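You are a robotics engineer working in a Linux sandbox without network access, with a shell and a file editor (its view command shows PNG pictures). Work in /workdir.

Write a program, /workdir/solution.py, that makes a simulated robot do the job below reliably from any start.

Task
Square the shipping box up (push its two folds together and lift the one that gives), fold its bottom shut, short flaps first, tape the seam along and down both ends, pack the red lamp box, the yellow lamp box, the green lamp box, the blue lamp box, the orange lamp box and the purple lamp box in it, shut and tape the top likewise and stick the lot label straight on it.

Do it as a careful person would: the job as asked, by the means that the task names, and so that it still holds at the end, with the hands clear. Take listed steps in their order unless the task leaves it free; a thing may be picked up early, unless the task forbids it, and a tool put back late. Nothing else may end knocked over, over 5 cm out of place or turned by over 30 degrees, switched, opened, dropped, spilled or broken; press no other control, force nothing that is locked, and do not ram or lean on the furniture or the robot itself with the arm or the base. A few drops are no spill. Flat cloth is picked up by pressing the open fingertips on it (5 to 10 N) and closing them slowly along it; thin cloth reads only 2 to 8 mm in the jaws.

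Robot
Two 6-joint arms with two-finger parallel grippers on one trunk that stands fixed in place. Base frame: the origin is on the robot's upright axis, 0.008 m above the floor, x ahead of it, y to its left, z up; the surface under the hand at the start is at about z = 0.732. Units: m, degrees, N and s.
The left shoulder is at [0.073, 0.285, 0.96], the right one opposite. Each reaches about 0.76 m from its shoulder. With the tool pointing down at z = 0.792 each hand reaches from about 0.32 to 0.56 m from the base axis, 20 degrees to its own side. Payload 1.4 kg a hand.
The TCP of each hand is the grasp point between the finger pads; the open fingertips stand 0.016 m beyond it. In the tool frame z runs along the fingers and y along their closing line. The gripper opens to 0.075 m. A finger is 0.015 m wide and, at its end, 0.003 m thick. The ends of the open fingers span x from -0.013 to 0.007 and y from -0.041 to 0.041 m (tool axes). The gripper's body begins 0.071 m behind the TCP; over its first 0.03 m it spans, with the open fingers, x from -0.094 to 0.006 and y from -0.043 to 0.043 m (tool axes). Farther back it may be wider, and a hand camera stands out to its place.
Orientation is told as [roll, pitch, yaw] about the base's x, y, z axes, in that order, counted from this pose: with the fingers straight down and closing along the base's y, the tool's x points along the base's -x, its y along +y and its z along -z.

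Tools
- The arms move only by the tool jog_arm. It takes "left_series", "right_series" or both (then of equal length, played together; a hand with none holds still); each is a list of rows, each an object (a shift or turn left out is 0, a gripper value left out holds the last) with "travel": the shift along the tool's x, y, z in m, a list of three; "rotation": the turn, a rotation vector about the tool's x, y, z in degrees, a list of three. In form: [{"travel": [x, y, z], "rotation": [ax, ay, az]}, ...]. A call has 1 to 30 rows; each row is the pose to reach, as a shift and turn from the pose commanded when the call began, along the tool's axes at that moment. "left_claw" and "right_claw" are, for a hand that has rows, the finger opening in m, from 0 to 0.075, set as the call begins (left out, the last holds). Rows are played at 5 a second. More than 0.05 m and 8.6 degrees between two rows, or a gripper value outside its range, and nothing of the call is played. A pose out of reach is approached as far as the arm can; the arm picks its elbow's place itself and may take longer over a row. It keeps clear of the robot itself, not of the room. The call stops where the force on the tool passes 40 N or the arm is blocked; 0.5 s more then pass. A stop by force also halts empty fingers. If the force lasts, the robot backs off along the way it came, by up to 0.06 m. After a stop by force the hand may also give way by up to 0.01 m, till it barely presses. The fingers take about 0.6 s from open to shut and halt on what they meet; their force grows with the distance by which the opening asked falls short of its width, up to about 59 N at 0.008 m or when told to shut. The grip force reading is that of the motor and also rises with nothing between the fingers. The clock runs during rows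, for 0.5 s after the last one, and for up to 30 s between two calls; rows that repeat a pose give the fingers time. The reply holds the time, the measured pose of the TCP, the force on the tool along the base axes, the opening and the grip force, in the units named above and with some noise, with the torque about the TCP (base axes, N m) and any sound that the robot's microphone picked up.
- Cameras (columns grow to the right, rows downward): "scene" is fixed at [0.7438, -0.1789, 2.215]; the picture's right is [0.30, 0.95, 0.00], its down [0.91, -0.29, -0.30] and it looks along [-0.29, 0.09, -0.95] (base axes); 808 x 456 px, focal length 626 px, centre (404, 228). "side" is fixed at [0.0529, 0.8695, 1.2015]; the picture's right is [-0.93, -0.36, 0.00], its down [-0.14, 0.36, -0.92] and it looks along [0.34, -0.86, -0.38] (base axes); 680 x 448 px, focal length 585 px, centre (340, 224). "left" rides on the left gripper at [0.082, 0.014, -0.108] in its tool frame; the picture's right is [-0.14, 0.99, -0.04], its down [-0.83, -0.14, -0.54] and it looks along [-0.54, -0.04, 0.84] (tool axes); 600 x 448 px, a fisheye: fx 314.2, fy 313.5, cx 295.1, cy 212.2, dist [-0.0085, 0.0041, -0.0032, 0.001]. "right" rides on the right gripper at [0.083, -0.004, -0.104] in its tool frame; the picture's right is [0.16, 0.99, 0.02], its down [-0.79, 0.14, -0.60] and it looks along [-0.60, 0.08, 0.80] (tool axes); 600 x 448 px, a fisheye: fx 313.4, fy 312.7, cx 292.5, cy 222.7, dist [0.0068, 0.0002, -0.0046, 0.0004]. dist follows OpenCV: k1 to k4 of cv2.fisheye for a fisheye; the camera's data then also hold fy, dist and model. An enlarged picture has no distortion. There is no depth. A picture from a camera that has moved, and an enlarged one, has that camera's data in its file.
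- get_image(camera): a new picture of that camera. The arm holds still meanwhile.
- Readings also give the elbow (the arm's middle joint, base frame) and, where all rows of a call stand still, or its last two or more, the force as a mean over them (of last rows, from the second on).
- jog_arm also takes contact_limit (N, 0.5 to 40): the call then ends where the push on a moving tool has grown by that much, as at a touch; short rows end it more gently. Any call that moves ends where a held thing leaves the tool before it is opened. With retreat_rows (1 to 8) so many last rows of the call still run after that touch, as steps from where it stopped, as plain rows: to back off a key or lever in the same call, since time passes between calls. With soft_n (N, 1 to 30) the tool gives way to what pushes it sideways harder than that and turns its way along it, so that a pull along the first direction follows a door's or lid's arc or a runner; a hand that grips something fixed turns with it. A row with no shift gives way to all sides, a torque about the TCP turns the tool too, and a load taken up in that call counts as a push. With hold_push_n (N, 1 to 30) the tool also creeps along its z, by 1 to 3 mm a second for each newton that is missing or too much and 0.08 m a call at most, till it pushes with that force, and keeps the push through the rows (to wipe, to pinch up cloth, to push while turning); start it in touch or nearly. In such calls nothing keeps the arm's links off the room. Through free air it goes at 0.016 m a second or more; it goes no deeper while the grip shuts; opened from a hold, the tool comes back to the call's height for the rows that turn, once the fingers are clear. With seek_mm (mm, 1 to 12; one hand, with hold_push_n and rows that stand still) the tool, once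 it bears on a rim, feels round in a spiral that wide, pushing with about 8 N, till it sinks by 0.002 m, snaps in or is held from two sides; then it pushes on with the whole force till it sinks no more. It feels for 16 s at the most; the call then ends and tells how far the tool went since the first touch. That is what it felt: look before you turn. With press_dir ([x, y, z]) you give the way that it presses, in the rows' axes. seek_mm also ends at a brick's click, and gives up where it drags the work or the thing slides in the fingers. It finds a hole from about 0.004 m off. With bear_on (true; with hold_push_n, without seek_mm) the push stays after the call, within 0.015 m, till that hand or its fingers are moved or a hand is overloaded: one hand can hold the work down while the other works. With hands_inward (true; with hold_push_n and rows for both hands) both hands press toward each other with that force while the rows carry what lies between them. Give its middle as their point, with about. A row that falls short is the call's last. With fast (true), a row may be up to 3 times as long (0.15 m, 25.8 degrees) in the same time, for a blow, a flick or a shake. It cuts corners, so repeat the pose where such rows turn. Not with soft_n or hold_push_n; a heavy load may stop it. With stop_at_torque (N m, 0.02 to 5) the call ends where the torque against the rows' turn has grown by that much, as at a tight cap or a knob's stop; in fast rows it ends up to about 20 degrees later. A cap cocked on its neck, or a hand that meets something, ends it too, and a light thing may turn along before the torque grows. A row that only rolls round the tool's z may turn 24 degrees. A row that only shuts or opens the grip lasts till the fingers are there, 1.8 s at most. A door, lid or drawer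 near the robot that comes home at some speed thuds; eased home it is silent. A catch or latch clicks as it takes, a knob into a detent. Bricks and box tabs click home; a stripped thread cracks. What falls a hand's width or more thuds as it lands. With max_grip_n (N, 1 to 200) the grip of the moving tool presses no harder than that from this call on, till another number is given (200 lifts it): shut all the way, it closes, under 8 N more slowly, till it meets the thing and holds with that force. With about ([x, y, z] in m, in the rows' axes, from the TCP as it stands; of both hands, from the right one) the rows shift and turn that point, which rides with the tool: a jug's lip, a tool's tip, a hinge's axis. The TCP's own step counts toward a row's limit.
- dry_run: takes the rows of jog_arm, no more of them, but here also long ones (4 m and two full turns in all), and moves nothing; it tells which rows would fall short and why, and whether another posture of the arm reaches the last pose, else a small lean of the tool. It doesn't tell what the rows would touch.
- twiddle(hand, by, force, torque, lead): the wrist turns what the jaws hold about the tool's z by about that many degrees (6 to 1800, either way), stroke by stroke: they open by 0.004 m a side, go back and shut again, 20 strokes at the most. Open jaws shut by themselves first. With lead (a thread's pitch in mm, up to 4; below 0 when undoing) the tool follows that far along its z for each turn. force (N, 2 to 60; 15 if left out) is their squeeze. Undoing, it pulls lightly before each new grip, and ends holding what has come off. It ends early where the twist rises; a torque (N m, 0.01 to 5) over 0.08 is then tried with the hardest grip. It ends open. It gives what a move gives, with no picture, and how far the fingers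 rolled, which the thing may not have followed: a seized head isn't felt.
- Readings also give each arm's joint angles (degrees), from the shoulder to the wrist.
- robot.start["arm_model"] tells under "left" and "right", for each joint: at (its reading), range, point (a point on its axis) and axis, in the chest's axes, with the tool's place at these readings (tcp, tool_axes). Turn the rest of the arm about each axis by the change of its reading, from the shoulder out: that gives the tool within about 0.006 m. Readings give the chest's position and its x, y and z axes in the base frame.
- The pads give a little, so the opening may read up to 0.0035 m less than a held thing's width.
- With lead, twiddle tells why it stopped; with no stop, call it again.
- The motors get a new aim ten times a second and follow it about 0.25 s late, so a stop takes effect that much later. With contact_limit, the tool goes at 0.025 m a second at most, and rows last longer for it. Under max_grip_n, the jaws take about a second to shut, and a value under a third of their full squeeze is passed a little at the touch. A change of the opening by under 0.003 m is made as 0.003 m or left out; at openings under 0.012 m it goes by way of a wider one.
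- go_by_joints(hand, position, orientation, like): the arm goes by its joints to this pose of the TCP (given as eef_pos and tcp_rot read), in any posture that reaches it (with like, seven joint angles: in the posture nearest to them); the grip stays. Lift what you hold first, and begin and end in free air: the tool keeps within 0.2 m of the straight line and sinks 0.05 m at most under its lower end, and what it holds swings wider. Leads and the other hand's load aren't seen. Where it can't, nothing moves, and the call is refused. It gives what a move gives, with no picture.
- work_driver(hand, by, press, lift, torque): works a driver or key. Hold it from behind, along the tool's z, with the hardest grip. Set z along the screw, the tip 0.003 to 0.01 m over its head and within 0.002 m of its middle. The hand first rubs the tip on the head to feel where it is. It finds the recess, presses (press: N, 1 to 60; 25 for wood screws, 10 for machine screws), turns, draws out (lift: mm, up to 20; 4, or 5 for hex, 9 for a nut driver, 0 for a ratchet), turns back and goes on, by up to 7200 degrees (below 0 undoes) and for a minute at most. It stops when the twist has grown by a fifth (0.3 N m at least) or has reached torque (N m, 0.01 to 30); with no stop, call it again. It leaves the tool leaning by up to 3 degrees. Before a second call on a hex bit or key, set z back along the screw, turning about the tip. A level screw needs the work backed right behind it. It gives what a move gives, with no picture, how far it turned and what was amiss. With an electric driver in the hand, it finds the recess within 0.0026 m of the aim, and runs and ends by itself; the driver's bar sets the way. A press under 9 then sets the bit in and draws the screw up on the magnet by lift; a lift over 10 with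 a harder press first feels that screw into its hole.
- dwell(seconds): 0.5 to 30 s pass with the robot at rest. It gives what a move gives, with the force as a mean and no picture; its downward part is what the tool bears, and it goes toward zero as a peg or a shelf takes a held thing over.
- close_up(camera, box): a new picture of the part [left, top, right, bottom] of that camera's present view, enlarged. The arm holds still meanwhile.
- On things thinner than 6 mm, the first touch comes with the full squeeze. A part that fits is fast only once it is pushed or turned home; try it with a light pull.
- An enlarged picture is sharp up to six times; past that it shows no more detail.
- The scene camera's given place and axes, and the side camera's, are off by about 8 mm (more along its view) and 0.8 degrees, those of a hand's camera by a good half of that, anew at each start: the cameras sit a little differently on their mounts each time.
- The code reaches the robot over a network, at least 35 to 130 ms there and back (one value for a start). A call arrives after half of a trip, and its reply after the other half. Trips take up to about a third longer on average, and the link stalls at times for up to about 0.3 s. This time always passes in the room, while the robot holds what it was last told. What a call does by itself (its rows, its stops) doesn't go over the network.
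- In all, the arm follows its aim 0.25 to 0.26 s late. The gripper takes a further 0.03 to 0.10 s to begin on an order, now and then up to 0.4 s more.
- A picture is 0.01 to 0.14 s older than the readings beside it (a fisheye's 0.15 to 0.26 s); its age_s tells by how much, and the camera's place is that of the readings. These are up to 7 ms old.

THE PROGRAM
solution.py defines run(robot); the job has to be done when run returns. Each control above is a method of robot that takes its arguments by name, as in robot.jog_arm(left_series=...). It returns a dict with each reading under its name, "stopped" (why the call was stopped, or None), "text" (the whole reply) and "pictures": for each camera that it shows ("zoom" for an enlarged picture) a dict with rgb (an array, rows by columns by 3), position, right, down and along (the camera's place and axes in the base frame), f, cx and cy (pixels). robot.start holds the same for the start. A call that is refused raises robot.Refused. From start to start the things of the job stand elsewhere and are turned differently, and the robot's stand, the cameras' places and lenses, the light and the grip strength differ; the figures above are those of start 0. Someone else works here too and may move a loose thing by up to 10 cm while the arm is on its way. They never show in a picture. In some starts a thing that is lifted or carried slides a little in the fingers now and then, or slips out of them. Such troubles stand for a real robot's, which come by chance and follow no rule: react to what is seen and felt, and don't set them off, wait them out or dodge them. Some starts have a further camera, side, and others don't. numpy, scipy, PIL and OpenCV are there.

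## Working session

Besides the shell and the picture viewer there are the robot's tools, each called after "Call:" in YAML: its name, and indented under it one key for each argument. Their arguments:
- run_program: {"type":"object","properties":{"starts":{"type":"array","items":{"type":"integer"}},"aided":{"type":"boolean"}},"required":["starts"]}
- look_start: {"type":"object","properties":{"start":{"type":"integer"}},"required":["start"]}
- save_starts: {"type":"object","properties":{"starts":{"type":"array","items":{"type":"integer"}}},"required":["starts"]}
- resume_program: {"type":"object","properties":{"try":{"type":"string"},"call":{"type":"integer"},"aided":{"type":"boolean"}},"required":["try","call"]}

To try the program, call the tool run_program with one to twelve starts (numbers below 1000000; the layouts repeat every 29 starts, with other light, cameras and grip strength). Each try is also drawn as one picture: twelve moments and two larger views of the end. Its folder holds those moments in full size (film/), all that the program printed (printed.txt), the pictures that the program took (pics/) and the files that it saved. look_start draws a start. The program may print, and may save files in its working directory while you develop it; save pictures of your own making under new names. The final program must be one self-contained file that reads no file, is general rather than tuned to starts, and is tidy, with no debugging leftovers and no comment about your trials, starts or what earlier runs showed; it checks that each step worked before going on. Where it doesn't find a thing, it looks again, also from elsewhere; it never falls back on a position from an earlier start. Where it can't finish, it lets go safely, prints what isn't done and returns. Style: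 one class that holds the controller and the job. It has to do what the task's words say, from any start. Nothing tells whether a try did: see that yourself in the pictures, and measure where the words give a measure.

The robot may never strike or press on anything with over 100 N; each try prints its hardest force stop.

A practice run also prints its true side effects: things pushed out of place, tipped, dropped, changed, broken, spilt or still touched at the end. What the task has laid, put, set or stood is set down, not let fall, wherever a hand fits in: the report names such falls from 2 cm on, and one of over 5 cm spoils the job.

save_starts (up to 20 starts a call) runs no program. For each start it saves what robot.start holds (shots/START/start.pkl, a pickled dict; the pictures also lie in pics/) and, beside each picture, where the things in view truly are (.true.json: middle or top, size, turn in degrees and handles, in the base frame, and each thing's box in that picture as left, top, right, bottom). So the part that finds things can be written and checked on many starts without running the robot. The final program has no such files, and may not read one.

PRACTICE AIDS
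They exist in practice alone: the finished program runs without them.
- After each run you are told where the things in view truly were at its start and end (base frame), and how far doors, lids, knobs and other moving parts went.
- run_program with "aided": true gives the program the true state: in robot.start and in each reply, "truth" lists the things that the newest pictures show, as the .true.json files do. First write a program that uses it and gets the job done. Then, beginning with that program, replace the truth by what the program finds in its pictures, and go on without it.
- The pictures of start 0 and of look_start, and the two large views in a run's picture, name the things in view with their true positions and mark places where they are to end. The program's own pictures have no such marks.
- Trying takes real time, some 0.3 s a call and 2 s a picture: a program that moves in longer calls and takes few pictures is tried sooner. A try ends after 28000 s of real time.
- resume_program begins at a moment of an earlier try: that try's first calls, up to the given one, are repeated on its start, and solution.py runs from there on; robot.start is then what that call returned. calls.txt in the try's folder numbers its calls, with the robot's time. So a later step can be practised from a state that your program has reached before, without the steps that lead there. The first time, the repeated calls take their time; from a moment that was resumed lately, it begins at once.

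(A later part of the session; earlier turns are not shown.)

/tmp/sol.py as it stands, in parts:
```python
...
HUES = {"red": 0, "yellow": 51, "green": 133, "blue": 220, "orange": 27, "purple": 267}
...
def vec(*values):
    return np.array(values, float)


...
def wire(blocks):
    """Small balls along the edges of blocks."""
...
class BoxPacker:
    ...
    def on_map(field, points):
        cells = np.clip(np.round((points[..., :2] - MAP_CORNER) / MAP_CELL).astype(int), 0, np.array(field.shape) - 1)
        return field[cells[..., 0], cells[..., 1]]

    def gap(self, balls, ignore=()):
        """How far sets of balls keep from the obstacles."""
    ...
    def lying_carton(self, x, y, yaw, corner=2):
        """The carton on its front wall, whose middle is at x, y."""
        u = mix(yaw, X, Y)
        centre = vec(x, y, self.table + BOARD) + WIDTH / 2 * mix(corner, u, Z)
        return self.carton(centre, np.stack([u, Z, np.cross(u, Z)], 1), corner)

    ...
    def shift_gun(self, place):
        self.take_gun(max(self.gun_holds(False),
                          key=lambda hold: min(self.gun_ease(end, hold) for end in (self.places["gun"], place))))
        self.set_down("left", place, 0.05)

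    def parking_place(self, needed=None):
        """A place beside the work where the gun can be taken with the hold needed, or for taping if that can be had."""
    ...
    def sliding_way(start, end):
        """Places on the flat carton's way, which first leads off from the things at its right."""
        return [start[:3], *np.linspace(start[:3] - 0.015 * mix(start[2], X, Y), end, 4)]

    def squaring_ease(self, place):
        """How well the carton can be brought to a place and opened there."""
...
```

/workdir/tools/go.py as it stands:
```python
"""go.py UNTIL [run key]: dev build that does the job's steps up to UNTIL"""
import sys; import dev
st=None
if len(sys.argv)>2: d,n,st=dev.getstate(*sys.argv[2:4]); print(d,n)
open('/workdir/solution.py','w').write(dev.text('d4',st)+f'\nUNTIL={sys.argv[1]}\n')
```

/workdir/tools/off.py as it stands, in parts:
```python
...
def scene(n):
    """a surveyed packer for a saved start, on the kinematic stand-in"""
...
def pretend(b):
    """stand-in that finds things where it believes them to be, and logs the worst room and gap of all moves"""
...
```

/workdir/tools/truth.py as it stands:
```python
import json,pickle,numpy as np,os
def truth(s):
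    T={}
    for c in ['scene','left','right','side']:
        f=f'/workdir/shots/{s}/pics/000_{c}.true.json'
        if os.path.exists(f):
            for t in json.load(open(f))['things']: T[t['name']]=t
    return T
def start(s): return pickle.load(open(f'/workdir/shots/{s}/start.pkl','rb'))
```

```bash
cd /workdir; cut -c1-170 runs/121_start23/out.txt; cat > /tmp/c37.py <<'E'
import sys,warnings; warnings.simplefilter('ignore'); sys.path.insert(0,'/workdir/tools')
from off import *
b=pretend(scene(18)); b.home=b.places['gun']; b.shift_gun(b.parking_place())
print({k:v[:3].round(3) for k,v in b.places.items()})
for k in HUES: b.obstacles.pop(k)
for p in [(.42,.07,-88),(.45,.09,-80),(.47,.1,-78),(.5,.1,-80),(.529,.095,-87.6)]:
    p=vec(*p); print(p,b.squaring_ease(p),b.on_map(b.inland,p),[round(float(b.gap(wire(b.lying_carton(*s)[6:]),("carton","table"))),3) for s in b.sliding_way(b.places['carton'],p)])
E
./py /tmp/c37.py
```

```text
[  0.4654   0.2186 -66.7255  25.1643]
   squaring place [  0.4832   0.2009 -61.1692] 2.557685910403196
   squaring place [  0.4286   0.1701 -73.5839] 2.671169877417304
[  0.4483   0.1816 -71.375 ] [  0.4519   0.169  -73.0297  48.9483]
  [175] squared T: [0.452, 0.168, 0.751] -73.0 0 in [0.404, 0.154, 0.828] th [48.0, 132.0] bb=0 fb=0 lb=0 lt=0
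False
   squaring place [  0.4309   0.1753 -74.1648] 2.6625862612396305
[  0.4519   0.1686 -73.0235] [  0.4551   0.1534 -75.339   90.9272]
  [189] squared T: [0.454, 0.152, 0.751] -75.0 0 in [0.406, 0.14, 0.828] th [90.7, 89.3] bb=0 bt=0 lb=0 lt=0
True
  [194] carried T: [0.321, 0.014, 0.899] -69.0 64 in [0.366, 0.029, 0.977] th [90.3, 89.7] bb=-1 fb=1 lb=0 rb=0
  [196] set T: [0.318, 0.015, 0.875] -69.0 65 in [0.364, 0.03, 0.953] th [90.3, 89.7] bb=-1 fb=1 lb=0 rb=0
[199] reach -12.8 left [ 34.  53.  13.  91. 103. -42.]
[  0.435    0.0529 -69.3551  90.    ]
   box [  0.43    0.062 -68.386  87.52   -0.303   1.165   0.374   1.027] 1.0
  [201] stood T: [0.357, 0.035, 0.881] -68.0 90 in [0.428, 0.064, 0.93] th [87.6] bb=0 fb=1 lb=0 lt=0

== [201] t=515.8 end
{'carton': array([   0.549,    0.106, -106.   ]), 'label': array([  0.476,   0.53 , -75.   ]), 'red': array([   0.498,   -0.291, -108.   ]), 'yellow': array([  0.398,  -0.292, -76.   ]), 'green': array([  0.352,  -0.22 , -98.   ]), 'blue': array([   0.435,   -0.175, -139.   ]), 'orange': array([ 0.328, -0.353,  1.   ]), 'purple': array([   0.334,   -0.421, -109.   ]), 'gun': array([0.607, 0.399, 9.847])}
[  0.42   0.07 -88.  ] -10.780000000000001 0.111968994 [0.023, 0.023, -0.002, 0.008, -0.002]
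[  0.45   0.09 -80.  ] -10.140620006918908 0.14 [0.023, 0.023, 0.003, -0.002, 0.014]
[  0.47   0.1  -78.  ] -10.780000000000001 0.16 [0.023, 0.023, 0.008, 0.003, -0.002]
[  0.5   0.1 -80. ] -10.080000015646219 0.19 [0.023, 0.023, 0.019, 0.009, 0.003]
[  0.529   0.095 -87.6  ] 2.534151065119791 0.22 [0.023, 0.023, 0.024, 0.024, 0.023]
```

```bash
cd /workdir; grep -m2 -B1 "squared T" runs/116_start18/out.txt | cut -c1-150; cd tools; ../py go.py 19
```

```text
[  0.474    0.2348 -70.6617] [  0.4756   0.2234 -73.6237  88.6536]
  [130] squared T: [0.476, 0.215, 0.75] -73.0 0 in [0.428, 0.201, 0.827] th [88.2, 91.8] bb=0 fb=1 lb=0
```

Call:
run_program:
  starts: [116,133,126,139,134,121,122,127,129,131,144,123]
  aided: true

```text
start 116: the program ran to its end; ended at 1168 s after 614 calls; force stops 0; side effects: none; picture: runs/122_start116/film.png
truly, at the start (base frame, m): shipping box middle [0.376, 0.024, 0.733], turned -95.0 degrees; red lamp box middle [0.451, -0.425, 0.774], turned 109.0 degrees; shipping box inside top [0.327, 0.028, 0.81], turned -95.0 degrees; yellow lamp box middle [0.371, -0.567, 0.774], turned -118.0 degrees; green lamp box middle [0.291, -0.366, 0.774], turned -100.0 degrees; blue lamp box middle [0.374, -0.293, 0.774], turned -75.0 degrees; orange lamp box middle [0.566, -0.272, 0.774], turned 73.0 degrees; purple lamp box middle [0.455, -0.336, 0.774], turned -155.0 degrees; lot label middle [0.386, 0.468, 0.806], turned -91.0 degrees; shipping box back bottom flap middle [0.271, -0.118, 0.742], turned to 0.0 degrees (shut 90.0, open 0.0); shipping box front bottom flap middle [0.283, 0.032, 0.733], turned to 0.0 degrees (shut 90.0, open 0.0); shipping box left bottom flap middle [0.289, 0.066, 0.74], turned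 to 0.0 degrees (shut 90.0, open 0.0); shipping box right bottom flap middle [0.272, -0.153, 0.736], turned to -0.0 degrees (shut 90.0, open 0.0); shipping box back wall middle [0.364, -0.125, 0.742], turned to 178.0 degrees (shut 90.0, open 0.0); shipping box left wall middle [0.379, 0.059, 0.74], turned to 2.0 degrees (shut 90.0, open 0.0); shipping box right wall middle [0.361, -0.16, 0.736], turned to 2.0 degrees (shut 90.0, open 0.0)
truly, at the end (base frame, m): shipping box middle [0.54, -0.038, 0.789], turned -71.0 degrees; red lamp box middle [0.487, 0.021, 0.781], turned 18.0 degrees; shipping box inside top [0.467, -0.063, 0.739], turned -71.0 degrees; yellow lamp box middle [0.531, -0.113, 0.781], turned 18.0 degrees; green lamp box middle [0.509, -0.045, 0.777], turned -71.0 degrees; blue lamp box middle [0.428, -0.001, 0.781], turned 108.0 degrees; orange lamp box middle [0.474, -0.133, 0.781], turned -75.0 degrees; purple lamp box middle [0.45, -0.063, 0.778], turned -71.0 degrees; lot label middle [0.504, -0.046, 0.846], turned -161.0 degrees; shipping box back top flap middle [0.429, -0.07, 0.844], turned to 90.2 degrees (shut 90.0, open 0.0); shipping box back wall middle [0.392, -0.082, 0.789], turned to 87.9 degrees (shut 90.0, open 0.0); shipping box right top flap middle [0.491, -0.129, 0.841], turned to 89.9 degrees (shut 90.0, open 0.0); label feeder middle [0.423, 0.467, 0.769], turned -91.0 degrees; shipping box right wall middle [0.502, -0.166, 0.789], turned to 92.1 degrees (shut 90.0, open 0.0); shipping box left top flap middle [0.441, 0.009, 0.841], turned to 89.9 degrees (shut 90.0, open 0.0); shipping box front top flap middle [0.504, -0.05, 0.844], turned to 90.2 degrees (shut 90.0, open 0.0)
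truly, parts that move: shipping box back bottom flap turns from 90 (shut) to 0 (open) degrees: 0 at the start, -10.4 to 90.3 on the way, 90 at the end; shipping box front bottom flap turns from 90 (shut) to 0 (open) degrees: 0 at the start, -6.5 to 90.3 on the way, 90 at the end; shipping box left bottom flap turns from 90 (shut) to 0 (open) degrees: 0 at the start, 0 to 109.1 on the way, 89.7 at the end; shipping box right bottom flap turns from 90 (shut) to 0 (open) degrees: -0 at the start, -0 to 108 on the way, 89.8 at the end; shipping box back wall turns from 90 (shut) to 0 (open) degrees: 178 at the start, 45 to 178 on the way, 87.9 at the end; shipping box left wall turns from 90 (shut) to 0 (open) degrees: 2 at the start, 2 to 135 on the way, 92.1 at the end; shipping box right wall turns from 90 (shut) to 0 (open) degrees: 2 at the start, 2 to 92.4 on the way, 92.1 at the end; shipping box back top flap turns from 90 (shut) to 0 (open) degrees: 0 at the start, -6.1 to 90.3 on the way, 90.2 at the end

start 133: the program ran to its end; ended at 1047 s after 535 calls; force stops 0; side effects: none; picture: runs/122_start133/film.png
truly, at the start (base frame, m): red lamp box middle [0.6, -0.232, 0.787], turned -146.0 degrees; shipping box inside top [0.456, 0.149, 0.824], turned -86.0 degrees; yellow lamp box middle [0.384, -0.202, 0.787], turned 75.0 degrees; green lamp box middle [0.462, -0.434, 0.787], turned 131.0 degrees; blue lamp box middle [0.529, -0.375, 0.787], turned -83.0 degrees; orange lamp box middle [0.399, -0.304, 0.787], turned -175.0 degrees; purple lamp box middle [0.49, -0.188, 0.787], turned -64.0 degrees; lot label middle [0.462, 0.494, 0.82], turned -90.0 degrees; shipping box back bottom flap middle [0.422, -0.004, 0.756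], turned to 0.0 degrees (shut 90.0, open 0.0); shipping box front bottom flap middle [0.412, 0.146, 0.747], turned to 0.0 degrees (shut 90.0, open 0.0); shipping box left bottom flap middle [0.413, 0.181, 0.754], turned to 0.0 degrees (shut 90.0, open 0.0); shipping box back wall middle [0.515, 0.002, 0.756], turned to 178.0 degrees (shut 90.0, open 0.0); shipping box left wall middle [0.503, 0.187, 0.754], turned to 2.0 degrees (shut 90.0, open 0.0); shipping box back top flap middle [0.609, 0.009, 0.756], turned to 0.0 degrees (shut 90.0, open 0.0); shipping box front top flap middle [0.599, 0.158, 0.747], turned to 0.0 degrees (shut 90.0, open 0.0); shipping box left top flap middle [0.593, 0.193, 0.754], turned to 0.0 degrees (shut 90.0, open 0.0)
truly, at the end (base frame, m): shipping box middle [0.517, 0.099, 0.803], turned -62.0 degrees; red lamp box middle [0.461, 0.141, 0.794], turned -66.0 degrees; shipping box inside top [0.449, 0.063, 0.753], turned -62.0 degrees; yellow lamp box middle [0.525, 0.024, 0.794], turned -153.0 degrees; green lamp box middle [0.492, 0.084, 0.79], turned -151.0 degrees; blue lamp box middle [0.405, 0.113, 0.794], turned 116.0 degrees; orange lamp box middle [0.467, -0.005, 0.794], turned 26.0 degrees; purple lamp box middle [0.434, 0.057, 0.79], turned 27.0 degrees; lot label middle [0.481, 0.078, 0.86], turned -152.0 degrees; shipping box left top flap middle [0.415, 0.127, 0.855], turned to 89.9 degrees (shut 90.0, open 0.0); shipping box left wall middle [0.396, 0.16, 0.803], turned to 88.9 degrees (shut 90.0, open 0.0); label feeder middle [0.5, 0.494, 0.783], turned -90.0 degrees; blue tape gun middle [0.505, 0.327, 0.774], turned 4.0 degrees
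truly, parts that move: shipping box back bottom flap turns from 90 (shut) to 0 (open) degrees: 0 at the start, -4.8 to 90.3 on the way, 90 at the end; shipping box front bottom flap turns from 90 (shut) to 0 (open) degrees: 0 at the start, -5 to 90.3 on the way, 90 at the end; shipping box left bottom flap turns from 90 (shut) to 0 (open) degrees: 0 at the start, 0 to 108.5 on the way, 89.7 at the end; shipping box back wall turns from 90 (shut) to 0 (open) degrees: 178 at the start, 45 to 178 on the way, 91.1 at the end; shipping box left wall turns from 90 (shut) to 0 (open) degrees: 2 at the start, 2 to 135 on the way, 88.9 at the end; shipping box back top flap turns from 90 (shut) to 0 (open) degrees: 0 at the start, -7 to 90.3 on the way, 90.2 at the end; shipping box front top flap turns from 90 (shut) to 0 (open) degrees: 0 at the start, -0.5 to 90.3 on the way, 90.2 at the end; shipping box left top flap turns from 90 (shut) to 0 (open) degrees: 0 at the start, 0 to 98.2 on the way, 89.9 at the end

start 126: the program ran to its end; ended at 984 s after 533 calls; force stops 0; side effects: small carton front top is still touched; sc gun is still touched; picture: runs/122_start126/film.png
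truly, at the start (base frame, m): red lamp box middle [0.346, -0.217, 0.775], turned 84.0 degrees; shipping box inside top [0.373, 0.165, 0.811], turned -112.0 degrees; yellow lamp box middle [0.43, -0.211, 0.775], turned -143.0 degrees; green lamp box middle [0.424, -0.406, 0.775], turned -8.0 degrees; blue lamp box middle [0.454, -0.281, 0.775], turned -24.0 degrees; orange lamp box middle [0.378, -0.344, 0.775], turned 153.0 degrees; purple lamp box middle [0.572, -0.337, 0.775], turned 121.0 degrees; lot label middle [0.335, 0.534, 0.808], turned -76.0 degrees; shipping box back bottom flap middle [0.275, 0.043, 0.743], turned to 0.0 degrees (shut 90.0, open 0.0); shipping box right bottom flap middle [0.265, 0.009, 0.737], turned to -0.0 degrees (shut 90.0, open 0.0); shipping box back wall middle [0.362, 0.008, 0.743], turned to 178.0 degrees (shut 90.0, open 0.0); shipping box right wall middle [0.348, -0.025, 0.737], turned to 2.0 degrees (shut 90.0, open 0.0); shipping box front bottom flap middle [0.332, 0.182, 0.734], turned to 0.0 degrees (shut 90.0, open 0.0); shipping box back top flap middle [0.449, -0.028, 0.743], turned to 0.0 degrees (shut 90.0, open 0.0); shipping box right top flap middle [0.432, -0.059, 0.737], turned to -0.0 degrees (shut 90.0, open 0.0); shipping box left bottom flap middle [0.349, 0.213, 0.741], turned to 0.0 degrees (shut 90.0, open 0.0)
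truly, at the end (base frame, m): shipping box middle [0.513, 0.087, 0.79], turned -66.0 degrees; red lamp box middle [0.457, 0.134, 0.782], turned 22.0 degrees; shipping box inside top [0.443, 0.056, 0.74], turned -66.0 degrees; yellow lamp box middle [0.516, 0.012, 0.782], turned -156.0 degrees; green lamp box middle [0.486, 0.07, 0.778], turned 115.0 degrees; blue lamp box middle [0.4, 0.11, 0.782], turned -158.0 degrees; orange lamp box middle [0.458, -0.015, 0.782], turned -68.0 degrees; purple lamp box middle [0.426, 0.051, 0.778], turned 23.0 degrees; lot label middle [0.335, 0.534, 0.808], turned -76.0 degrees; shipping box front top flap middle [0.478, 0.072, 0.845], turned to 90.3 degrees (shut 90.0, open 0.0); shipping box back top flap middle [0.409, 0.037, 0.845], turned to 90.2 degrees (shut 90.0, open 0.0); shipping box right top flap middle [0.474, -0.013, 0.842], turned to 90.0 degrees (shut 90.0, open 0.0); shipping box left top flap middle [0.414, 0.122, 0.842], turned to 90.0 degrees (shut 90.0, open 0.0); blue tape gun middle [0.504, -0.077, 1.003], turned -96.0 degrees; shipping box back wall middle [0.374, 0.021, 0.79], turned to 91.2 degrees (shut 90.0, open 0.0); shipping box right wall middle [0.49, -0.048, 0.79], turned to 88.8 degrees (shut 90.0, open 0.0)
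truly, parts that move: shipping box back bottom flap turns from 90 (shut) to 0 (open) degrees: 0 at the start, -11.5 to 90.3 on the way, 90.1 at the end; shipping box right bottom flap turns from 90 (shut) to 0 (open) degrees: -0 at the start, -0 to 105 on the way, 89.8 at the end; shipping box back wall turns from 90 (shut) to 0 (open) degrees: 178 at the start, 45 to 178 on the way, 91.2 at the end; shipping box right wall turns from 90 (shut) to 0 (open) degrees: 2 at the start, 2 to 88.8 on the way, 88.8 at the end; shipping box front bottom flap turns from 90 (shut) to 0 (open) degrees: 0 at the start, -6.4 to 90.3 on the way, 90 at the end; shipping box back top flap turns from 90 (shut) to 0 (open) degrees: 0 at the start, -4.2 to 90.3 on the way, 90.2 at the end; shipping box right top flap turns from 90 (shut) to 0 (open) degrees: -0 at the start, -0 to 95.4 on the way, 90 at the end; shipping box left bottom flap turns from 90 (shut) to 0 (open) degrees: 0 at the start, 0 to 108.1 on the way, 89.7 at the end

start 139: the program ran to its end; ended at 1149 s after 556 calls; force stops 0; side effects: none; picture: runs/122_start139/film.png
truly, at the start (base frame, m): shipping box middle [0.568, 0.148, 0.751], turned -121.0 degrees; red lamp box middle [0.73, -0.129, 0.792], turned -106.0 degrees; shipping box inside top [0.525, 0.174, 0.828], turned -121.0 degrees; yellow lamp box middle [0.415, -0.121, 0.792], turned -74.0 degrees; green lamp box middle [0.561, -0.339, 0.792], turned -98.0 degrees; blue lamp box middle [0.601, -0.173, 0.792], turned 29.0 degrees; orange lamp box middle [0.47, -0.193, 0.792], turned -64.0 degrees; purple lamp box middle [0.419, -0.292, 0.792], turned 19.0 degrees; lot label middle [0.531, 0.581, 0.824], turned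 -98.0 degrees; shipping box back bottom flap middle [0.41, 0.069, 0.76], turned to 0.0 degrees (shut 90.0, open 0.0); shipping box right bottom flap middle [0.395, 0.037, 0.754], turned to -0.0 degrees (shut 90.0, open 0.0); shipping box back wall middle [0.49, 0.02, 0.76], turned to 178.0 degrees (shut 90.0, open 0.0); shipping box right wall middle [0.471, -0.01, 0.754], turned to 2.0 degrees (shut 90.0, open 0.0); shipping box front bottom flap middle [0.487, 0.197, 0.751], turned to 0.0 degrees (shut 90.0, open 0.0); shipping box left bottom flap middle [0.509, 0.225, 0.758], turned to 0.0 degrees (shut 90.0, open 0.0); shipping box back top flap middle [0.57, -0.029, 0.76], turned to 0.0 degrees (shut 90.0, open 0.0)
truly, at the end (base frame, m): shipping box middle [0.509, 0.093, 0.807], turned -67.0 degrees; red lamp box middle [0.457, 0.145, 0.799], turned -159.0 degrees; shipping box inside top [0.438, 0.064, 0.757], turned -67.0 degrees; yellow lamp box middle [0.507, 0.021, 0.799], turned 111.0 degrees; green lamp box middle [0.481, 0.085, 0.795], turned -159.0 degrees; blue lamp box middle [0.398, 0.12, 0.799], turned -159.0 degrees; orange lamp box middle [0.446, -0.004, 0.799], turned 22.0 degrees; purple lamp box middle [0.418, 0.061, 0.795], turned 21.0 degrees; lot label middle [0.47, 0.076, 0.864], turned -157.0 degrees; shipping box left top flap middle [0.41, 0.131, 0.859], turned to 89.8 degrees (shut 90.0, open 0.0); shipping box left wall middle [0.395, 0.166, 0.807], turned to 89.6 degrees (shut 90.0, open 0.0); shipping box back top flap middle [0.403, 0.048, 0.862], turned to 90.1 degrees (shut 90.0, open 0.0); blue tape gun middle [0.52, 0.39, 0.778], turned 24.0 degrees
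truly, parts that move: shipping box back bottom flap turns from 90 (shut) to 0 (open) degrees: 0 at the start, -5.4 to 90.3 on the way, 90 at the end; shipping box right bottom flap turns from 90 (shut) to 0 (open) degrees: -0 at the start, -0.1 to 108.3 on the way, 89.7 at the end; shipping box back wall turns from 90 (shut) to 0 (open) degrees: 178 at the start, 45 to 178 on the way, 90.4 at the end; shipping box right wall turns from 90 (shut) to 0 (open) degrees: 2 at the start, 2 to 135 on the way, 89.6 at the end; shipping box front bottom flap turns from 90 (shut) to 0 (open) degrees: 0 at the start, -7.2 to 90.3 on the way, 90 at the end; shipping box left bottom flap turns from 90 (shut) to 0 (open) degrees: 0 at the start, 0 to 110.6 on the way, 89.7 at the end; shipping box back top flap turns from 90 (shut) to 0 (open) degrees: 0 at the start, -4.4 to 90.3 on the way, 90.1 at the end; shipping box left wall turns from 90 (shut) to 0 (open) degrees: 2 at the start, 2 to 135 on the way, 89.6 at the end

start 134: the program ran to its end; ended at 1395 s after 708 calls; force stops 0; side effects: none; picture: runs/122_start134/film.png
truly, at the start (base frame, m): shipping box middle [0.55, 0.106, 0.75], turned -106.0 degrees; red lamp box middle [0.498, -0.291, 0.791], turned -108.0 degrees; shipping box inside top [0.502, 0.12, 0.827], turned -106.0 degrees; yellow lamp box middle [0.398, -0.292, 0.791], turned -76.0 degrees; green lamp box middle [0.352, -0.22, 0.791], turned -98.0 degrees; blue lamp box middle [0.435, -0.175, 0.791], turned -139.0 degrees; orange lamp box middle [0.328, -0.353, 0.791], turned 1.0 degrees; purple lamp box middle [0.334, -0.421, 0.791], turned -109.0 degrees; lot label middle [0.476, 0.53, 0.823], turned -75.0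 degrees; shipping box back bottom flap middle [0.418, -0.012, 0.759], turned to 0.0 degrees (shut 90.0, open 0.0); shipping box right bottom flap middle [0.412, -0.047, 0.753], turned to -0.0 degrees (shut 90.0, open 0.0); shipping box front bottom flap middle [0.459, 0.132, 0.75], turned to 0.0 degrees (shut 90.0, open 0.0); shipping box left bottom flap middle [0.473, 0.165, 0.757], turned to 0.0 degrees (shut 90.0, open 0.0); shipping box back wall middle [0.508, -0.038, 0.759], turned to 178.0 degrees (shut 90.0, open 0.0); shipping box left wall middle [0.559, 0.14, 0.757], turned to 2.0 degrees (shut 90.0, open 0.0); shipping box back top flap middle [0.598, -0.064, 0.759], turned to 0.0 degrees (shut 90.0, open 0.0)
truly, at the end (base frame, m): shipping box middle [0.496, 0.115, 0.806], turned -61.0 degrees; red lamp box middle [0.438, 0.154, 0.798], turned -62.0 degrees; shipping box inside top [0.429, 0.078, 0.756], turned -61.0 degrees; yellow lamp box middle [0.503, 0.042, 0.798], turned 30.0 degrees; green lamp box middle [0.469, 0.1, 0.794], turned -61.0 degrees; blue lamp box middle [0.378, 0.126, 0.798], turned 118.0 degrees; orange lamp box middle [0.447, 0.011, 0.798], turned -151.0 degrees; purple lamp box middle [0.412, 0.07, 0.794], turned 29.0 degrees; lot label middle [0.476, 0.53, 0.823], turned -75.0 degrees; blue tape gun middle [0.399, 0.387, 0.777], turned -57.0 degrees; label feeder middle [0.513, 0.539, 0.786], turned -75.0 degrees; shipping box left wall middle [0.375, 0.174, 0.806], turned to 88.3 degrees (shut 90.0, open 0.0); shipping box left top flap middle [0.395, 0.141, 0.858], turned to 90.0 degrees (shut 90.0, open 0.0); shipping box left bottom flap middle [0.395, 0.141, 0.754], turned to 89.7 degrees (shut 90.0, open 0.0);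 shipping box front top flap middle [0.462, 0.097, 0.861], turned to 90.2 degrees (shut 90.0, open 0.0); shipping box front bottom flap middle [0.462, 0.097, 0.75], turned to 90.0 degrees (shut 90.0, open 0.0)
truly, parts that move: shipping box back bottom flap turns from 90 (shut) to 0 (open) degrees: 0 at the start, -6.8 to 90.3 on the way, 90 at the end; shipping box right bottom flap turns from 90 (shut) to 0 (open) degrees: -0 at the start, -0.1 to 106.9 on the way, 89.7 at the end; shipping box front bottom flap turns from 90 (shut) to 0 (open) degrees: 0 at the start, -3.7 to 90.3 on the way, 90 at the end; shipping box left bottom flap turns from 90 (shut) to 0 (open) degrees: 0 at the start, 0 to 108.2 on the way, 89.7 at the end; shipping box back wall turns from 90 (shut) to 0 (open) degrees: 178 at the start, 45 to 178 on the way, 91.7 at the end; shipping box left wall turns from 90 (shut) to 0 (open) degrees: 2 at the start, 2 to 135 on the way, 88.3 at the end; shipping box back top flap turns from 90 (shut) to 0 (open) degrees: 0 at the start, -3.6 to 90.3 on the way, 90.3 at the end; shipping box left top flap turns from 90 (shut) to 0 (open) degrees: 0 at the start, 0 to 98.4 on the way, 90 at the end

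start 121: the program ran to its end; ended at 1105 s after 548 calls; force stops 0; side effects: none; picture: runs/122_start121/film.png
truly, at the start (base frame, m): red lamp box middle [0.575, -0.354, 0.792], turned 81.0 degrees; shipping box inside top [0.47, -0.026, 0.828], turned -78.0 degrees; yellow lamp box middle [0.492, -0.336, 0.792], turned -145.0 degrees; green lamp box middle [0.386, -0.485, 0.792], turned -48.0 degrees; blue lamp box middle [0.397, -0.329, 0.792], turned -104.0 degrees; orange lamp box middle [0.488, -0.498, 0.792], turned -113.0 degrees; purple lamp box middle [0.401, -0.566, 0.792], turned -125.0 degrees; lot label middle [0.497, 0.397, 0.825], turned -123.0 degrees; shipping box left bottom flap middle [0.423, 0.0, 0.758], turned to 0.0 degrees (shut 90.0, open 0.0); shipping box front bottom flap middle [0.426, -0.035, 0.752], turned to 0.0 degrees (shut 90.0, open 0.0); shipping box left wall middle [0.511, 0.019, 0.758], turned to 2.0 degrees (shut 90.0, open 0.0); shipping box back bottom flap middle [0.457, -0.182, 0.761], turned to 0.0 degrees (shut 90.0, open 0.0); shipping box right bottom flap middle [0.468, -0.215, 0.754], turned to -0.0 degrees (shut 90.0, open 0.0); shipping box back wall middle [0.549, -0.162, 0.761], turned to 178.0 degrees (shut 90.0, open 0.0); shipping box left top flap middle [0.599, 0.037, 0.758], turned to 0.0 degrees (shut 90.0, open 0.0); shipping box front top flap middle [0.61, 0.004, 0.752], turned to 0.0 degrees (shut 90.0, open 0.0)
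truly, at the end (base frame, m): shipping box middle [0.5, -0.097, 0.807], turned -63.0 degrees; red lamp box middle [0.44, -0.055, 0.8], turned 24.0 degrees; shipping box inside top [0.432, -0.131, 0.758], turned -63.0 degrees; yellow lamp box middle [0.508, -0.169, 0.8], turned 28.0 degrees; green lamp box middle [0.474, -0.112, 0.796], turned 28.0 degrees; blue lamp box middle [0.384, -0.079, 0.8], turned 116.0 degrees; orange lamp box middle [0.45, -0.199, 0.8], turned 117.0 degrees; purple lamp box middle [0.416, -0.138, 0.796], turned -62.0 degrees; lot label middle [0.466, -0.115, 0.865], turned -153.0 degrees; shipping box back top flap middle [0.398, -0.151, 0.863], turned to 90.2 degrees (shut 90.0, open 0.0); shipping box back wall middle [0.364, -0.168, 0.807], turned to 91.1 degrees (shut 90.0, open 0.0); shipping box right top flap middle [0.465, -0.199, 0.859], turned to 89.9 degrees (shut 90.0, open 0.0)
truly, parts that move: shipping box left bottom flap turns from 90 (shut) to 0 (open) degrees: 0 at the start, 0 to 110 on the way, 89.7 at the end; shipping box front bottom flap turns from 90 (shut) to 0 (open) degrees: 0 at the start, -2.4 to 90.3 on the way, 90 at the end; shipping box left wall turns from 90 (shut) to 0 (open) degrees: 2 at the start, 2 to 135 on the way, 88.9 at the end; shipping box back bottom flap turns from 90 (shut) to 0 (open) degrees: 0 at the start, -5.9 to 90.3 on the way, 90 at the end; shipping box right bottom flap turns from 90 (shut) to 0 (open) degrees: -0 at the start, -0 to 107.8 on the way, 89.7 at the end; shipping box back wall turns from 90 (shut) to 0 (open) degrees: 178 at the start, 45 to 178 on the way, 91.1 at the end; shipping box left top flap turns from 90 (shut) to 0 (open) degrees: 0 at the start, 0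 to 97.3 on the way, 89.9 at the end; shipping box front top flap turns from 90 (shut) to 0 (open) degrees: 0 at the start, -1.1 to 90.3 on the way, 90.2 at the end

start 122: the program ran to its end; ended at 1067 s after 533 calls; force stops 0; side effects: none; picture: runs/122_start122/film.png
truly, at the start (base frame, m): shipping box middle [0.498, -0.001, 0.736], turned -81.0 degrees; red lamp box middle [0.498, -0.524, 0.777], turned 70.0 degrees; shipping box inside top [0.45, -0.009, 0.813], turned -81.0 degrees; yellow lamp box middle [0.495, -0.355, 0.777], turned -109.0 degrees; green lamp box middle [0.524, -0.287, 0.777], turned -173.0 degrees; blue lamp box middle [0.408, -0.385, 0.777], turned 87.0 degrees; orange lamp box middle [0.627, -0.336, 0.777], turned 89.0 degrees; purple lamp box middle [0.648, -0.413, 0.777], turned -55.0 degrees; lot label middle [0.488, 0.412, 0.809], turned -63.0 degrees; shipping box left bottom flap middle [0.404, 0.019, 0.743], turned to 0.0 degrees (shut 90.0, open 0.0); shipping box front bottom flap middle [0.406, -0.016, 0.736], turned to 0.0 degrees (shut 90.0, open 0.0); shipping box back bottom flap middle [0.43, -0.164, 0.745], turned to 0.0 degrees (shut 90.0, open 0.0); shipping box left wall middle [0.493, 0.034, 0.743], turned to 2.0 degrees (shut 90.0, open 0.0); shipping box back wall middle [0.523, -0.149, 0.745], turned to 178.0 degrees (shut 90.0, open 0.0); shipping box left top flap middle [0.581, 0.049, 0.743], turned to 0.0 degrees (shut 90.0, open 0.0); shipping box front top flap middle [0.591, 0.015, 0.736], turned to 0.0 degrees (shut 90.0, open 0.0)
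truly, at the end (base frame, m): shipping box middle [0.528, 0.007, 0.792], turned -65.0 degrees; red lamp box middle [0.473, 0.055, 0.784], turned -67.0 degrees; shipping box inside top [0.459, -0.025, 0.742], turned -65.0 degrees; yellow lamp box middle [0.53, -0.068, 0.784], turned 113.0 degrees; green lamp box middle [0.503, -0.007, 0.781], turned -155.0 degrees; blue lamp box middle [0.414, 0.031, 0.784], turned -67.0 degrees; orange lamp box middle [0.472, -0.093, 0.784], turned 114.0 degrees; purple lamp box middle [0.443, -0.029, 0.781], turned 115.0 degrees; lot label middle [0.492, -0.012, 0.849], turned -155.0 degrees; label feeder middle [0.522, 0.429, 0.772], turned -63.0 degrees
truly, parts that move: shipping box left bottom flap turns from 90 (shut) to 0 (open) degrees: 0 at the start, 0 to 108.4 on the way, 89.7 at the end; shipping box front bottom flap turns from 90 (shut) to 0 (open) degrees: 0 at the start, -5.1 to 90.3 on the way, 90 at the end; shipping box back bottom flap turns from 90 (shut) to 0 (open) degrees: 0 at the start, -4.8 to 90.3 on the way, 90 at the end; shipping box left wall turns from 90 (shut) to 0 (open) degrees: 2 at the start, 2 to 135 on the way, 88.8 at the end; shipping box back wall turns from 90 (shut) to 0 (open) degrees: 178 at the start, 45 to 178 on the way, 91.2 at the end; shipping box left top flap turns from 90 (shut) to 0 (open) degrees: 0 at the start, 0 to 96.3 on the way, 89.8 at the end; shipping box front top flap turns from 90 (shut) to 0 (open) degrees: 0 at the start, -1.4 to 90.3 on the way, 90.1 at the end; shipping box back top flap turns from 90 (shut) to 0 (open) degrees: 0 at the start, -4.6 to 90.3 on the way, 90.1 at the end

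start 127: the program ran to its end; ended at 1200 s after 589 calls; force stops 0; side effects: none; picture: runs/122_start127/film.png
truly, at the start (base frame, m): shipping box middle [0.525, 0.162, 0.736], turned -76.0 degrees; red lamp box middle [0.637, -0.26, 0.777], turned -153.0 degrees; shipping box inside top [0.477, 0.15, 0.813], turned -76.0 degrees; yellow lamp box middle [0.473, -0.367, 0.777], turned -10.0 degrees; green lamp box middle [0.449, -0.21, 0.777], turned 64.0 degrees; blue lamp box middle [0.513, -0.487, 0.777], turned -11.0 degrees; orange lamp box middle [0.625, -0.17, 0.777], turned -23.0 degrees; purple lamp box middle [0.511, -0.153, 0.777], turned 23.0 degrees; lot label middle [0.405, 0.54, 0.809], turned -106.0 degrees; shipping box left bottom flap middle [0.429, 0.175, 0.742], turned to 0.0 degrees (shut 90.0, open 0.0); shipping box front bottom flap middle [0.434, 0.14, 0.736], turned to 0.0 degrees (shut 90.0, open 0.0); shipping box back bottom flap middle [0.469, -0.006, 0.745], turned to 0.0 degrees (shut 90.0, open 0.0); shipping box left wall middle [0.517, 0.196, 0.742], turned to 2.0 degrees (shut 90.0, open 0.0); shipping box right bottom flap middle [0.481, -0.039, 0.738], turned to -0.0 degrees (shut 90.0, open 0.0); shipping box back wall middle [0.56, 0.017, 0.745], turned to 178.0 degrees (shut 90.0, open 0.0); shipping box left top flap middle [0.604, 0.218, 0.742], turned to 0.0 degrees (shut 90.0, open 0.0)
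truly, at the end (base frame, m): shipping box middle [0.535, 0.011, 0.791], turned -64.0 degrees; red lamp box middle [0.477, 0.062, 0.784], turned 25.0 degrees; shipping box inside top [0.466, -0.022, 0.742], turned -64.0 degrees; yellow lamp box middle [0.538, -0.064, 0.784], turned -156.0 degrees; green lamp box middle [0.512, -0.002, 0.78], turned -155.0 degrees; blue lamp box middle [0.425, 0.031, 0.784], turned -157.0 degrees; orange lamp box middle [0.481, -0.091, 0.784], turned 24.0 degrees; purple lamp box middle [0.452, -0.03, 0.78], turned 24.0 degrees; lot label middle [0.502, -0.006, 0.849], turned -154.0 degrees; shipping box back top flap middle [0.433, -0.042, 0.847], turned to 90.2 degrees (shut 90.0, open 0.0); shipping box back wall middle [0.398, -0.058, 0.792], turned to 91.1 degrees (shut 90.0, open 0.0); label feeder middle [0.441, 0.529, 0.772], turned -106.0 degrees; shipping box right top flap middle [0.498, -0.09, 0.843], turned to 89.9 degrees (shut 90.0, open 0.0); shipping box right wall middle [0.515, -0.124, 0.792], turned to 88.9 degrees (shut 90.0, open 0.0)
truly, parts that move: shipping box left bottom flap turns from 90 (shut) to 0 (open) degrees: 0 at the start, 0 to 106.8 on the way, 89.7 at the end; shipping box front bottom flap turns from 90 (shut) to 0 (open) degrees: 0 at the start, -5.4 to 90.3 on the way, 90 at the end; shipping box back bottom flap turns from 90 (shut) to 0 (open) degrees: 0 at the start, -4.6 to 90.3 on the way, 90 at the end; shipping box left wall turns from 90 (shut) to 0 (open) degrees: 2 at the start, 2 to 135 on the way, 88.9 at the end; shipping box right bottom flap turns from 90 (shut) to 0 (open) degrees: -0 at the start, -0 to 107 on the way, 89.7 at the end; shipping box back wall turns from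 90 (shut) to 0 (open) degrees: 178 at the start, 45 to 178 on the way, 91.1 at the end; shipping box left top flap turns from 90 (shut) to 0 (open) degrees: 0 at the start, 0 to 98.5 on the way, 89.9 at the end; shipping box front top flap turns from 90 (shut) to 0 (open) degrees: 0 at the start, -1.7 to 90.3 on the way, 90.2 at the end

start 129: the program ran to its end; ended at 1083 s after 546 calls; force stops 0; side effects: none; picture: runs/122_start129/film.png
truly, at the start (base frame, m): red lamp box middle [0.411, -0.474, 0.772], turned -100.0 degrees; shipping box inside top [0.443, 0.154, 0.81], turned -84.0 degrees; yellow lamp box middle [0.412, -0.155, 0.772], turned -158.0 degrees; green lamp box middle [0.445, -0.269, 0.772], turned -144.0 degrees; blue lamp box middle [0.621, -0.353, 0.772], turned -103.0 degrees; orange lamp box middle [0.554, -0.19, 0.772], turned 78.0 degrees; purple lamp box middle [0.459, -0.352, 0.772], turned -163.0 degrees; lot label middle [0.495, 0.534, 0.806], turned -66.0 degrees; shipping box front bottom flap middle [0.399, 0.149, 0.733], turned to 0.0 degrees (shut 90.0, open 0.0); shipping box left bottom flap middle [0.399, 0.185, 0.74], turned to 0.0 degrees (shut 90.0, open 0.0); shipping box back bottom flap middle [0.414, 0.0, 0.742], turned to 0.0 degrees (shut 90.0, open 0.0); shipping box right bottom flap middle [0.422, -0.034, 0.736], turned to -0.0 degrees (shut 90.0, open 0.0); shipping box left wall middle [0.488, 0.194, 0.74], turned to 2.0 degrees (shut 90.0, open 0.0); shipping box back wall middle [0.508, 0.01, 0.742], turned to 178.0 degrees (shut 90.0, open 0.0); shipping box right wall middle [0.511, -0.025, 0.736], turned to 2.0 degrees (shut 90.0, open 0.0); shipping box left top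 flap middle [0.578, 0.203, 0.74], turned to 0.0 degrees (shut 90.0, open 0.0)
truly, at the end (base frame, m): shipping box middle [0.511, 0.099, 0.789], turned -62.0 degrees; red lamp box middle [0.452, 0.139, 0.779], turned -62.0 degrees; shipping box inside top [0.443, 0.063, 0.739], turned -62.0 degrees; yellow lamp box middle [0.514, 0.026, 0.779], turned -61.0 degrees; green lamp box middle [0.481, 0.088, 0.776], turned -61.0 degrees; blue lamp box middle [0.396, 0.111, 0.779], turned -151.0 degrees; orange lamp box middle [0.459, -0.003, 0.779], turned 30.0 degrees; purple lamp box middle [0.425, 0.056, 0.776], turned -151.0 degrees; lot label middle [0.476, 0.079, 0.846], turned -152.0 degrees; shipping box left top flap middle [0.408, 0.128, 0.841], turned to 89.9 degrees (shut 90.0, open 0.0); shipping box left wall middle [0.39, 0.162, 0.789], turned to 90.0 degrees (shut 90.0, open 0.0); blue tape gun middle [0.456, 0.376, 0.76], turned -2.0 degrees
truly, parts that move: shipping box front bottom flap turns from 90 (shut) to 0 (open) degrees: 0 at the start, -6.2 to 90.3 on the way, 90 at the end; shipping box left bottom flap turns from 90 (shut) to 0 (open) degrees: 0 at the start, 0 to 108.3 on the way, 89.7 at the end; shipping box back bottom flap turns from 90 (shut) to 0 (open) degrees: 0 at the start, -5.5 to 90.3 on the way, 90 at the end; shipping box right bottom flap turns from 90 (shut) to 0 (open) degrees: -0 at the start, -0 to 107.2 on the way, 89.7 at the end; shipping box left wall turns from 90 (shut) to 0 (open) degrees: 2 at the start, 2 to 135 on the way, 90 at the end; shipping box back wall turns from 90 (shut) to 0 (open) degrees: 178 at the start, 45 to 178 on the way, 90 at the end; shipping box right wall turns from 90 (shut)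 to 0 (open) degrees: 2 at the start, 2 to 135 on the way, 90 at the end; shipping box left top flap turns from 90 (shut) to 0 (open) degrees: 0 at the start, 0 to 98.3 on the way, 89.9 at the end

start 131: the program ran to its end; ended at 1093 s after 553 calls; force stops 0; side effects: none; picture: runs/122_start131/film.png
truly, at the start (base frame, m): shipping box middle [0.545, -0.013, 0.743], turned -109.0 degrees; red lamp box middle [0.448, -0.561, 0.784], turned 107.0 degrees; shipping box inside top [0.498, 0.002, 0.819], turned -109.0 degrees; yellow lamp box middle [0.503, -0.453, 0.784], turned 8.0 degrees; green lamp box middle [0.374, -0.39, 0.784], turned -173.0 degrees; blue lamp box middle [0.366, -0.522, 0.784], turned -105.0 degrees; orange lamp box middle [0.546, -0.329, 0.784], turned -45.0 degrees; purple lamp box middle [0.454, -0.312, 0.784], turned -55.0 degrees; lot label middle [0.59, 0.384, 0.816], turned -104.0 degrees; shipping box front bottom flap middle [0.456, 0.016, 0.743], turned to 0.0 degrees (shut 90.0, open 0.0); shipping box back bottom flap middle [0.408, -0.126, 0.752], turned to 0.0 degrees (shut 90.0, open 0.0); shipping box left bottom flap middle [0.471, 0.049, 0.749], turned to 0.0 degrees (shut 90.0, open 0.0); shipping box right bottom flap middle [0.401, -0.16, 0.745], turned to -0.0 degrees (shut 90.0, open 0.0); shipping box back wall middle [0.497, -0.156, 0.752], turned to 178.0 degrees (shut 90.0, open 0.0); shipping box left wall middle [0.556, 0.02, 0.749], turned to 2.0 degrees (shut 90.0, open 0.0); shipping box left top flap middle [0.641, -0.009, 0.749], turned to 0.0 degrees (shut 90.0, open 0.0)
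truly, at the end (base frame, m): shipping box middle [0.542, 0.021, 0.798], turned -65.0 degrees; red lamp box middle [0.484, 0.067, 0.791], turned 22.0 degrees; shipping box inside top [0.473, -0.012, 0.749], turned -65.0 degrees; yellow lamp box middle [0.545, -0.053, 0.791], turned -156.0 degrees; green lamp box middle [0.511, 0.006, 0.787], turned -155.0 degrees; blue lamp box middle [0.429, 0.04, 0.791], turned 114.0 degrees; orange lamp box middle [0.488, -0.081, 0.791], turned 114.0 degrees; purple lamp box middle [0.458, -0.02, 0.787], turned 25.0 degrees; lot label middle [0.507, 0.004, 0.856], turned -155.0 degrees
truly, parts that move: shipping box front bottom flap turns from 90 (shut) to 0 (open) degrees: 0 at the start, -7.5 to 90.3 on the way, 90 at the end; shipping box back bottom flap turns from 90 (shut) to 0 (open) degrees: 0 at the start, -4.5 to 90.3 on the way, 90 at the end; shipping box left bottom flap turns from 90 (shut) to 0 (open) degrees: 0 at the start, 0 to 106.9 on the way, 89.7 at the end; shipping box right bottom flap turns from 90 (shut) to 0 (open) degrees: -0 at the start, -0 to 106.9 on the way, 89.7 at the end; shipping box back wall turns from 90 (shut) to 0 (open) degrees: 178 at the start, 45 to 178 on the way, 91.4 at the end; shipping box left wall turns from 90 (shut) to 0 (open) degrees: 2 at the start, 2 to 135 on the way, 88.6 at the end; shipping box left top flap turns from 90 (shut) to 0 (open) degrees: 0 at the start, 0 to 97.4 on the way, 89.8 at the end; shipping box front top flap turns from 90 (shut) to 0 (open) degrees: 0 at the start, -0.7 to 90.3 on the way, 90.1 at the end

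start 144: the program ran to its end; ended at 1060 s after 530 calls; force stops 0; side effects: none; picture: runs/122_start144/film.png
truly, at the start (base frame, m): red lamp box middle [0.352, -0.347, 0.774], turned -15.0 degrees; shipping box inside top [0.429, 0.048, 0.809], turned -80.0 degrees; yellow lamp box middle [0.314, -0.181, 0.774], turned -121.0 degrees; green lamp box middle [0.488, -0.255, 0.774], turned -57.0 degrees; blue lamp box middle [0.396, -0.416, 0.774], turned -96.0 degrees; orange lamp box middle [0.487, -0.495, 0.774], turned 102.0 degrees; purple lamp box middle [0.335, -0.487, 0.774], turned 58.0 degrees; lot label middle [0.405, 0.457, 0.805], turned -112.0 degrees; shipping box left bottom flap middle [0.383, 0.076, 0.738], turned to 0.0 degrees (shut 90.0, open 0.0); shipping box front bottom flap middle [0.385, 0.04, 0.732], turned to 0.0 degrees (shut 90.0, open 0.0); shipping box back bottom flap middle [0.411, -0.107, 0.741], turned to 0.0 degrees (shut 90.0, open 0.0); shipping box left wall middle [0.472, 0.091, 0.738], turned to 2.0 degrees (shut 90.0, open 0.0); shipping box right bottom flap middle [0.421, -0.141, 0.735], turned to -0.0 degrees (shut 90.0, open 0.0); blue tape gun middle [0.404, 0.244, 0.759], turned 6.0 degrees; shipping box back wall middle [0.504, -0.091, 0.741], turned to 178.0 degrees (shut 90.0, open 0.0); shipping box left top flap middle [0.56, 0.107, 0.738], turned to 0.0 degrees (shut 90.0, open 0.0)
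truly, at the end (base frame, m): shipping box middle [0.491, 0.031, 0.788], turned -59.0 degrees; red lamp box middle [0.435, 0.068, 0.781], turned -152.0 degrees; shipping box inside top [0.425, -0.009, 0.738], turned -59.0 degrees; yellow lamp box middle [0.504, -0.044, 0.781], turned 28.0 degrees; green lamp box middle [0.469, 0.014, 0.777], turned -60.0 degrees; blue lamp box middle [0.38, 0.038, 0.781], turned 118.0 degrees; orange lamp box middle [0.447, -0.075, 0.781], turned -62.0 degrees; purple lamp box middle [0.411, -0.017, 0.777], turned 119.0 degrees; lot label middle [0.457, 0.01, 0.845], turned -149.0 degrees; shipping box back top flap middle [0.394, -0.031, 0.843], turned to 90.1 degrees (shut 90.0, open 0.0); shipping box back wall middle [0.361, -0.051, 0.788], turned to 91.1 degrees (shut 90.0, open 0.0); shipping box right top flap middle [0.464, -0.073, 0.839], turned to 89.8 degrees (shut 90.0, open 0.0); shipping box right wall middle [0.484, -0.106, 0.788], turned to 88.9 degrees (shut 90.0, open 0.0); label feeder middle [0.44, 0.443, 0.768], turned -112.0 degrees; shipping box left top flap middle [0.388, 0.053, 0.839], turned to 89.8 degrees (shut 90.0, open 0.0); shipping box front top flap middle [0.458, 0.011, 0.843], turned to 90.1 degrees (shut 90.0, open 0.0)
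truly, parts that move: shipping box left bottom flap turns from 90 (shut) to 0 (open) degrees: 0 at the start, 0 to 106.4 on the way, 89.7 at the end; shipping box front bottom flap turns from 90 (shut) to 0 (open) degrees: 0 at the start, -6.1 to 90.3 on the way, 90 at the end; shipping box back bottom flap turns from 90 (shut) to 0 (open) degrees: 0 at the start, -5.6 to 90.3 on the way, 90 at the end; shipping box left wall turns from 90 (shut) to 0 (open) degrees: 2 at the start, 2 to 135 on the way, 88.9 at the end; shipping box right bottom flap turns from 90 (shut) to 0 (open) degrees: -0 at the start, -0 to 108 on the way, 89.8 at the end; shipping box back wall turns from 90 (shut) to 0 (open) degrees: 178 at the start, 45 to 178 on the way, 91.1 at the end; shipping box left top flap turns from 90 (shut) to 0 (open) degrees: 0 at the start, 0 to 96.4 on the way, 89.8 at the end; shipping box front top flap turns from 90 (shut) to 0 (open) degrees: 0 at the start, -1.9 to 90.3 on the way, 90.1 at the end

start 123: the program ran to its end; ended at 1077 s after 543 calls; force stops 0; side effects: none; picture: runs/122_start123/film.png
truly, at the start (base frame, m): red lamp box middle [0.494, -0.196, 0.789], turned -7.0 degrees; shipping box inside top [0.446, 0.123, 0.825], turned -89.0 degrees; yellow lamp box middle [0.41, -0.208, 0.789], turned -167.0 degrees; green lamp box middle [0.49, -0.315, 0.789], turned 150.0 degrees; blue lamp box middle [0.579, -0.222, 0.789], turned -10.0 degrees; orange lamp box middle [0.455, -0.453, 0.789], turned 172.0 degrees; purple lamp box middle [0.586, -0.322, 0.789], turned -108.0 degrees; lot label middle [0.403, 0.465, 0.821], turned -85.0 degrees; shipping box back bottom flap middle [0.403, -0.027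, 0.757], turned to 0.0 degrees (shut 90.0, open 0.0); shipping box front bottom flap middle [0.402, 0.123, 0.748], turned to 0.0 degrees (shut 90.0, open 0.0); shipping box left bottom flap middle [0.405, 0.158, 0.755], turned to 0.0 degrees (shut 90.0, open 0.0); shipping box right bottom flap middle [0.408, -0.062, 0.751], turned to -0.0 degrees (shut 90.0, open 0.0); shipping box back wall middle [0.497, -0.026, 0.757], turned to 178.0 degrees (shut 90.0, open 0.0); shipping box left wall middle [0.495, 0.159, 0.755], turned to 2.0 degrees (shut 90.0, open 0.0); shipping box back top flap middle [0.591, -0.025, 0.757], turned to 0.0 degrees (shut 90.0, open 0.0); blue tape gun middle [0.467, 0.311, 0.775], turned 23.0 degrees
truly, at the end (base frame, m): shipping box middle [0.533, 0.098, 0.804], turned -64.0 degrees; red lamp box middle [0.473, 0.144, 0.797], turned -68.0 degrees; shipping box inside top [0.464, 0.065, 0.754], turned -64.0 degrees; yellow lamp box middle [0.534, 0.025, 0.797], turned -65.0 degrees; green lamp box middle [0.504, 0.084, 0.793], turned -154.0 degrees; blue lamp box middle [0.416, 0.117, 0.797], turned 23.0 degrees; orange lamp box middle [0.475, -0.002, 0.797], turned 24.0 degrees; purple lamp box middle [0.443, 0.059, 0.793], turned 26.0 degrees; lot label middle [0.498, 0.082, 0.861], turned -154.0 degrees; shipping box left top flap middle [0.432, 0.13, 0.856], turned to 89.9 degrees (shut 90.0, open 0.0); shipping box left wall middle [0.415, 0.164, 0.804], turned to 89.1 degrees (shut 90.0, open 0.0); label feeder middle [0.44, 0.468, 0.784], turned -85.0 degrees
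truly, parts that move: shipping box back bottom flap turns from 90 (shut) to 0 (open) degrees: 0 at the start, -5.5 to 90.3 on the way, 90 at the end; shipping box front bottom flap turns from 90 (shut) to 0 (open) degrees: 0 at the start, -3.6 to 90.3 on the way, 90 at the end; shipping box left bottom flap turns from 90 (shut) to 0 (open) degrees: 0 at the start, 0 to 109 on the way, 89.7 at the end; shipping box right bottom flap turns from 90 (shut) to 0 (open) degrees: -0 at the start, -0 to 107.3 on the way, 89.7 at the end; shipping box back wall turns from 90 (shut) to 0 (open) degrees: 178 at the start, 45 to 178 on the way, 90.9 at the end; shipping box left wall turns from 90 (shut) to 0 (open) degrees: 2 at the start, 2 to 135 on the way, 89.1 at the end; shipping box back top flap turns from 90 (shut) to 0 (open) degrees: 0 at the start, -5.1 to 90.3 on the way, 90.2 at the end; shipping box left top flap turns from 90 (shut) to 0 (open) degrees: 0 at the start, 0 to 96.4 on the way, 89.9 at the end
```

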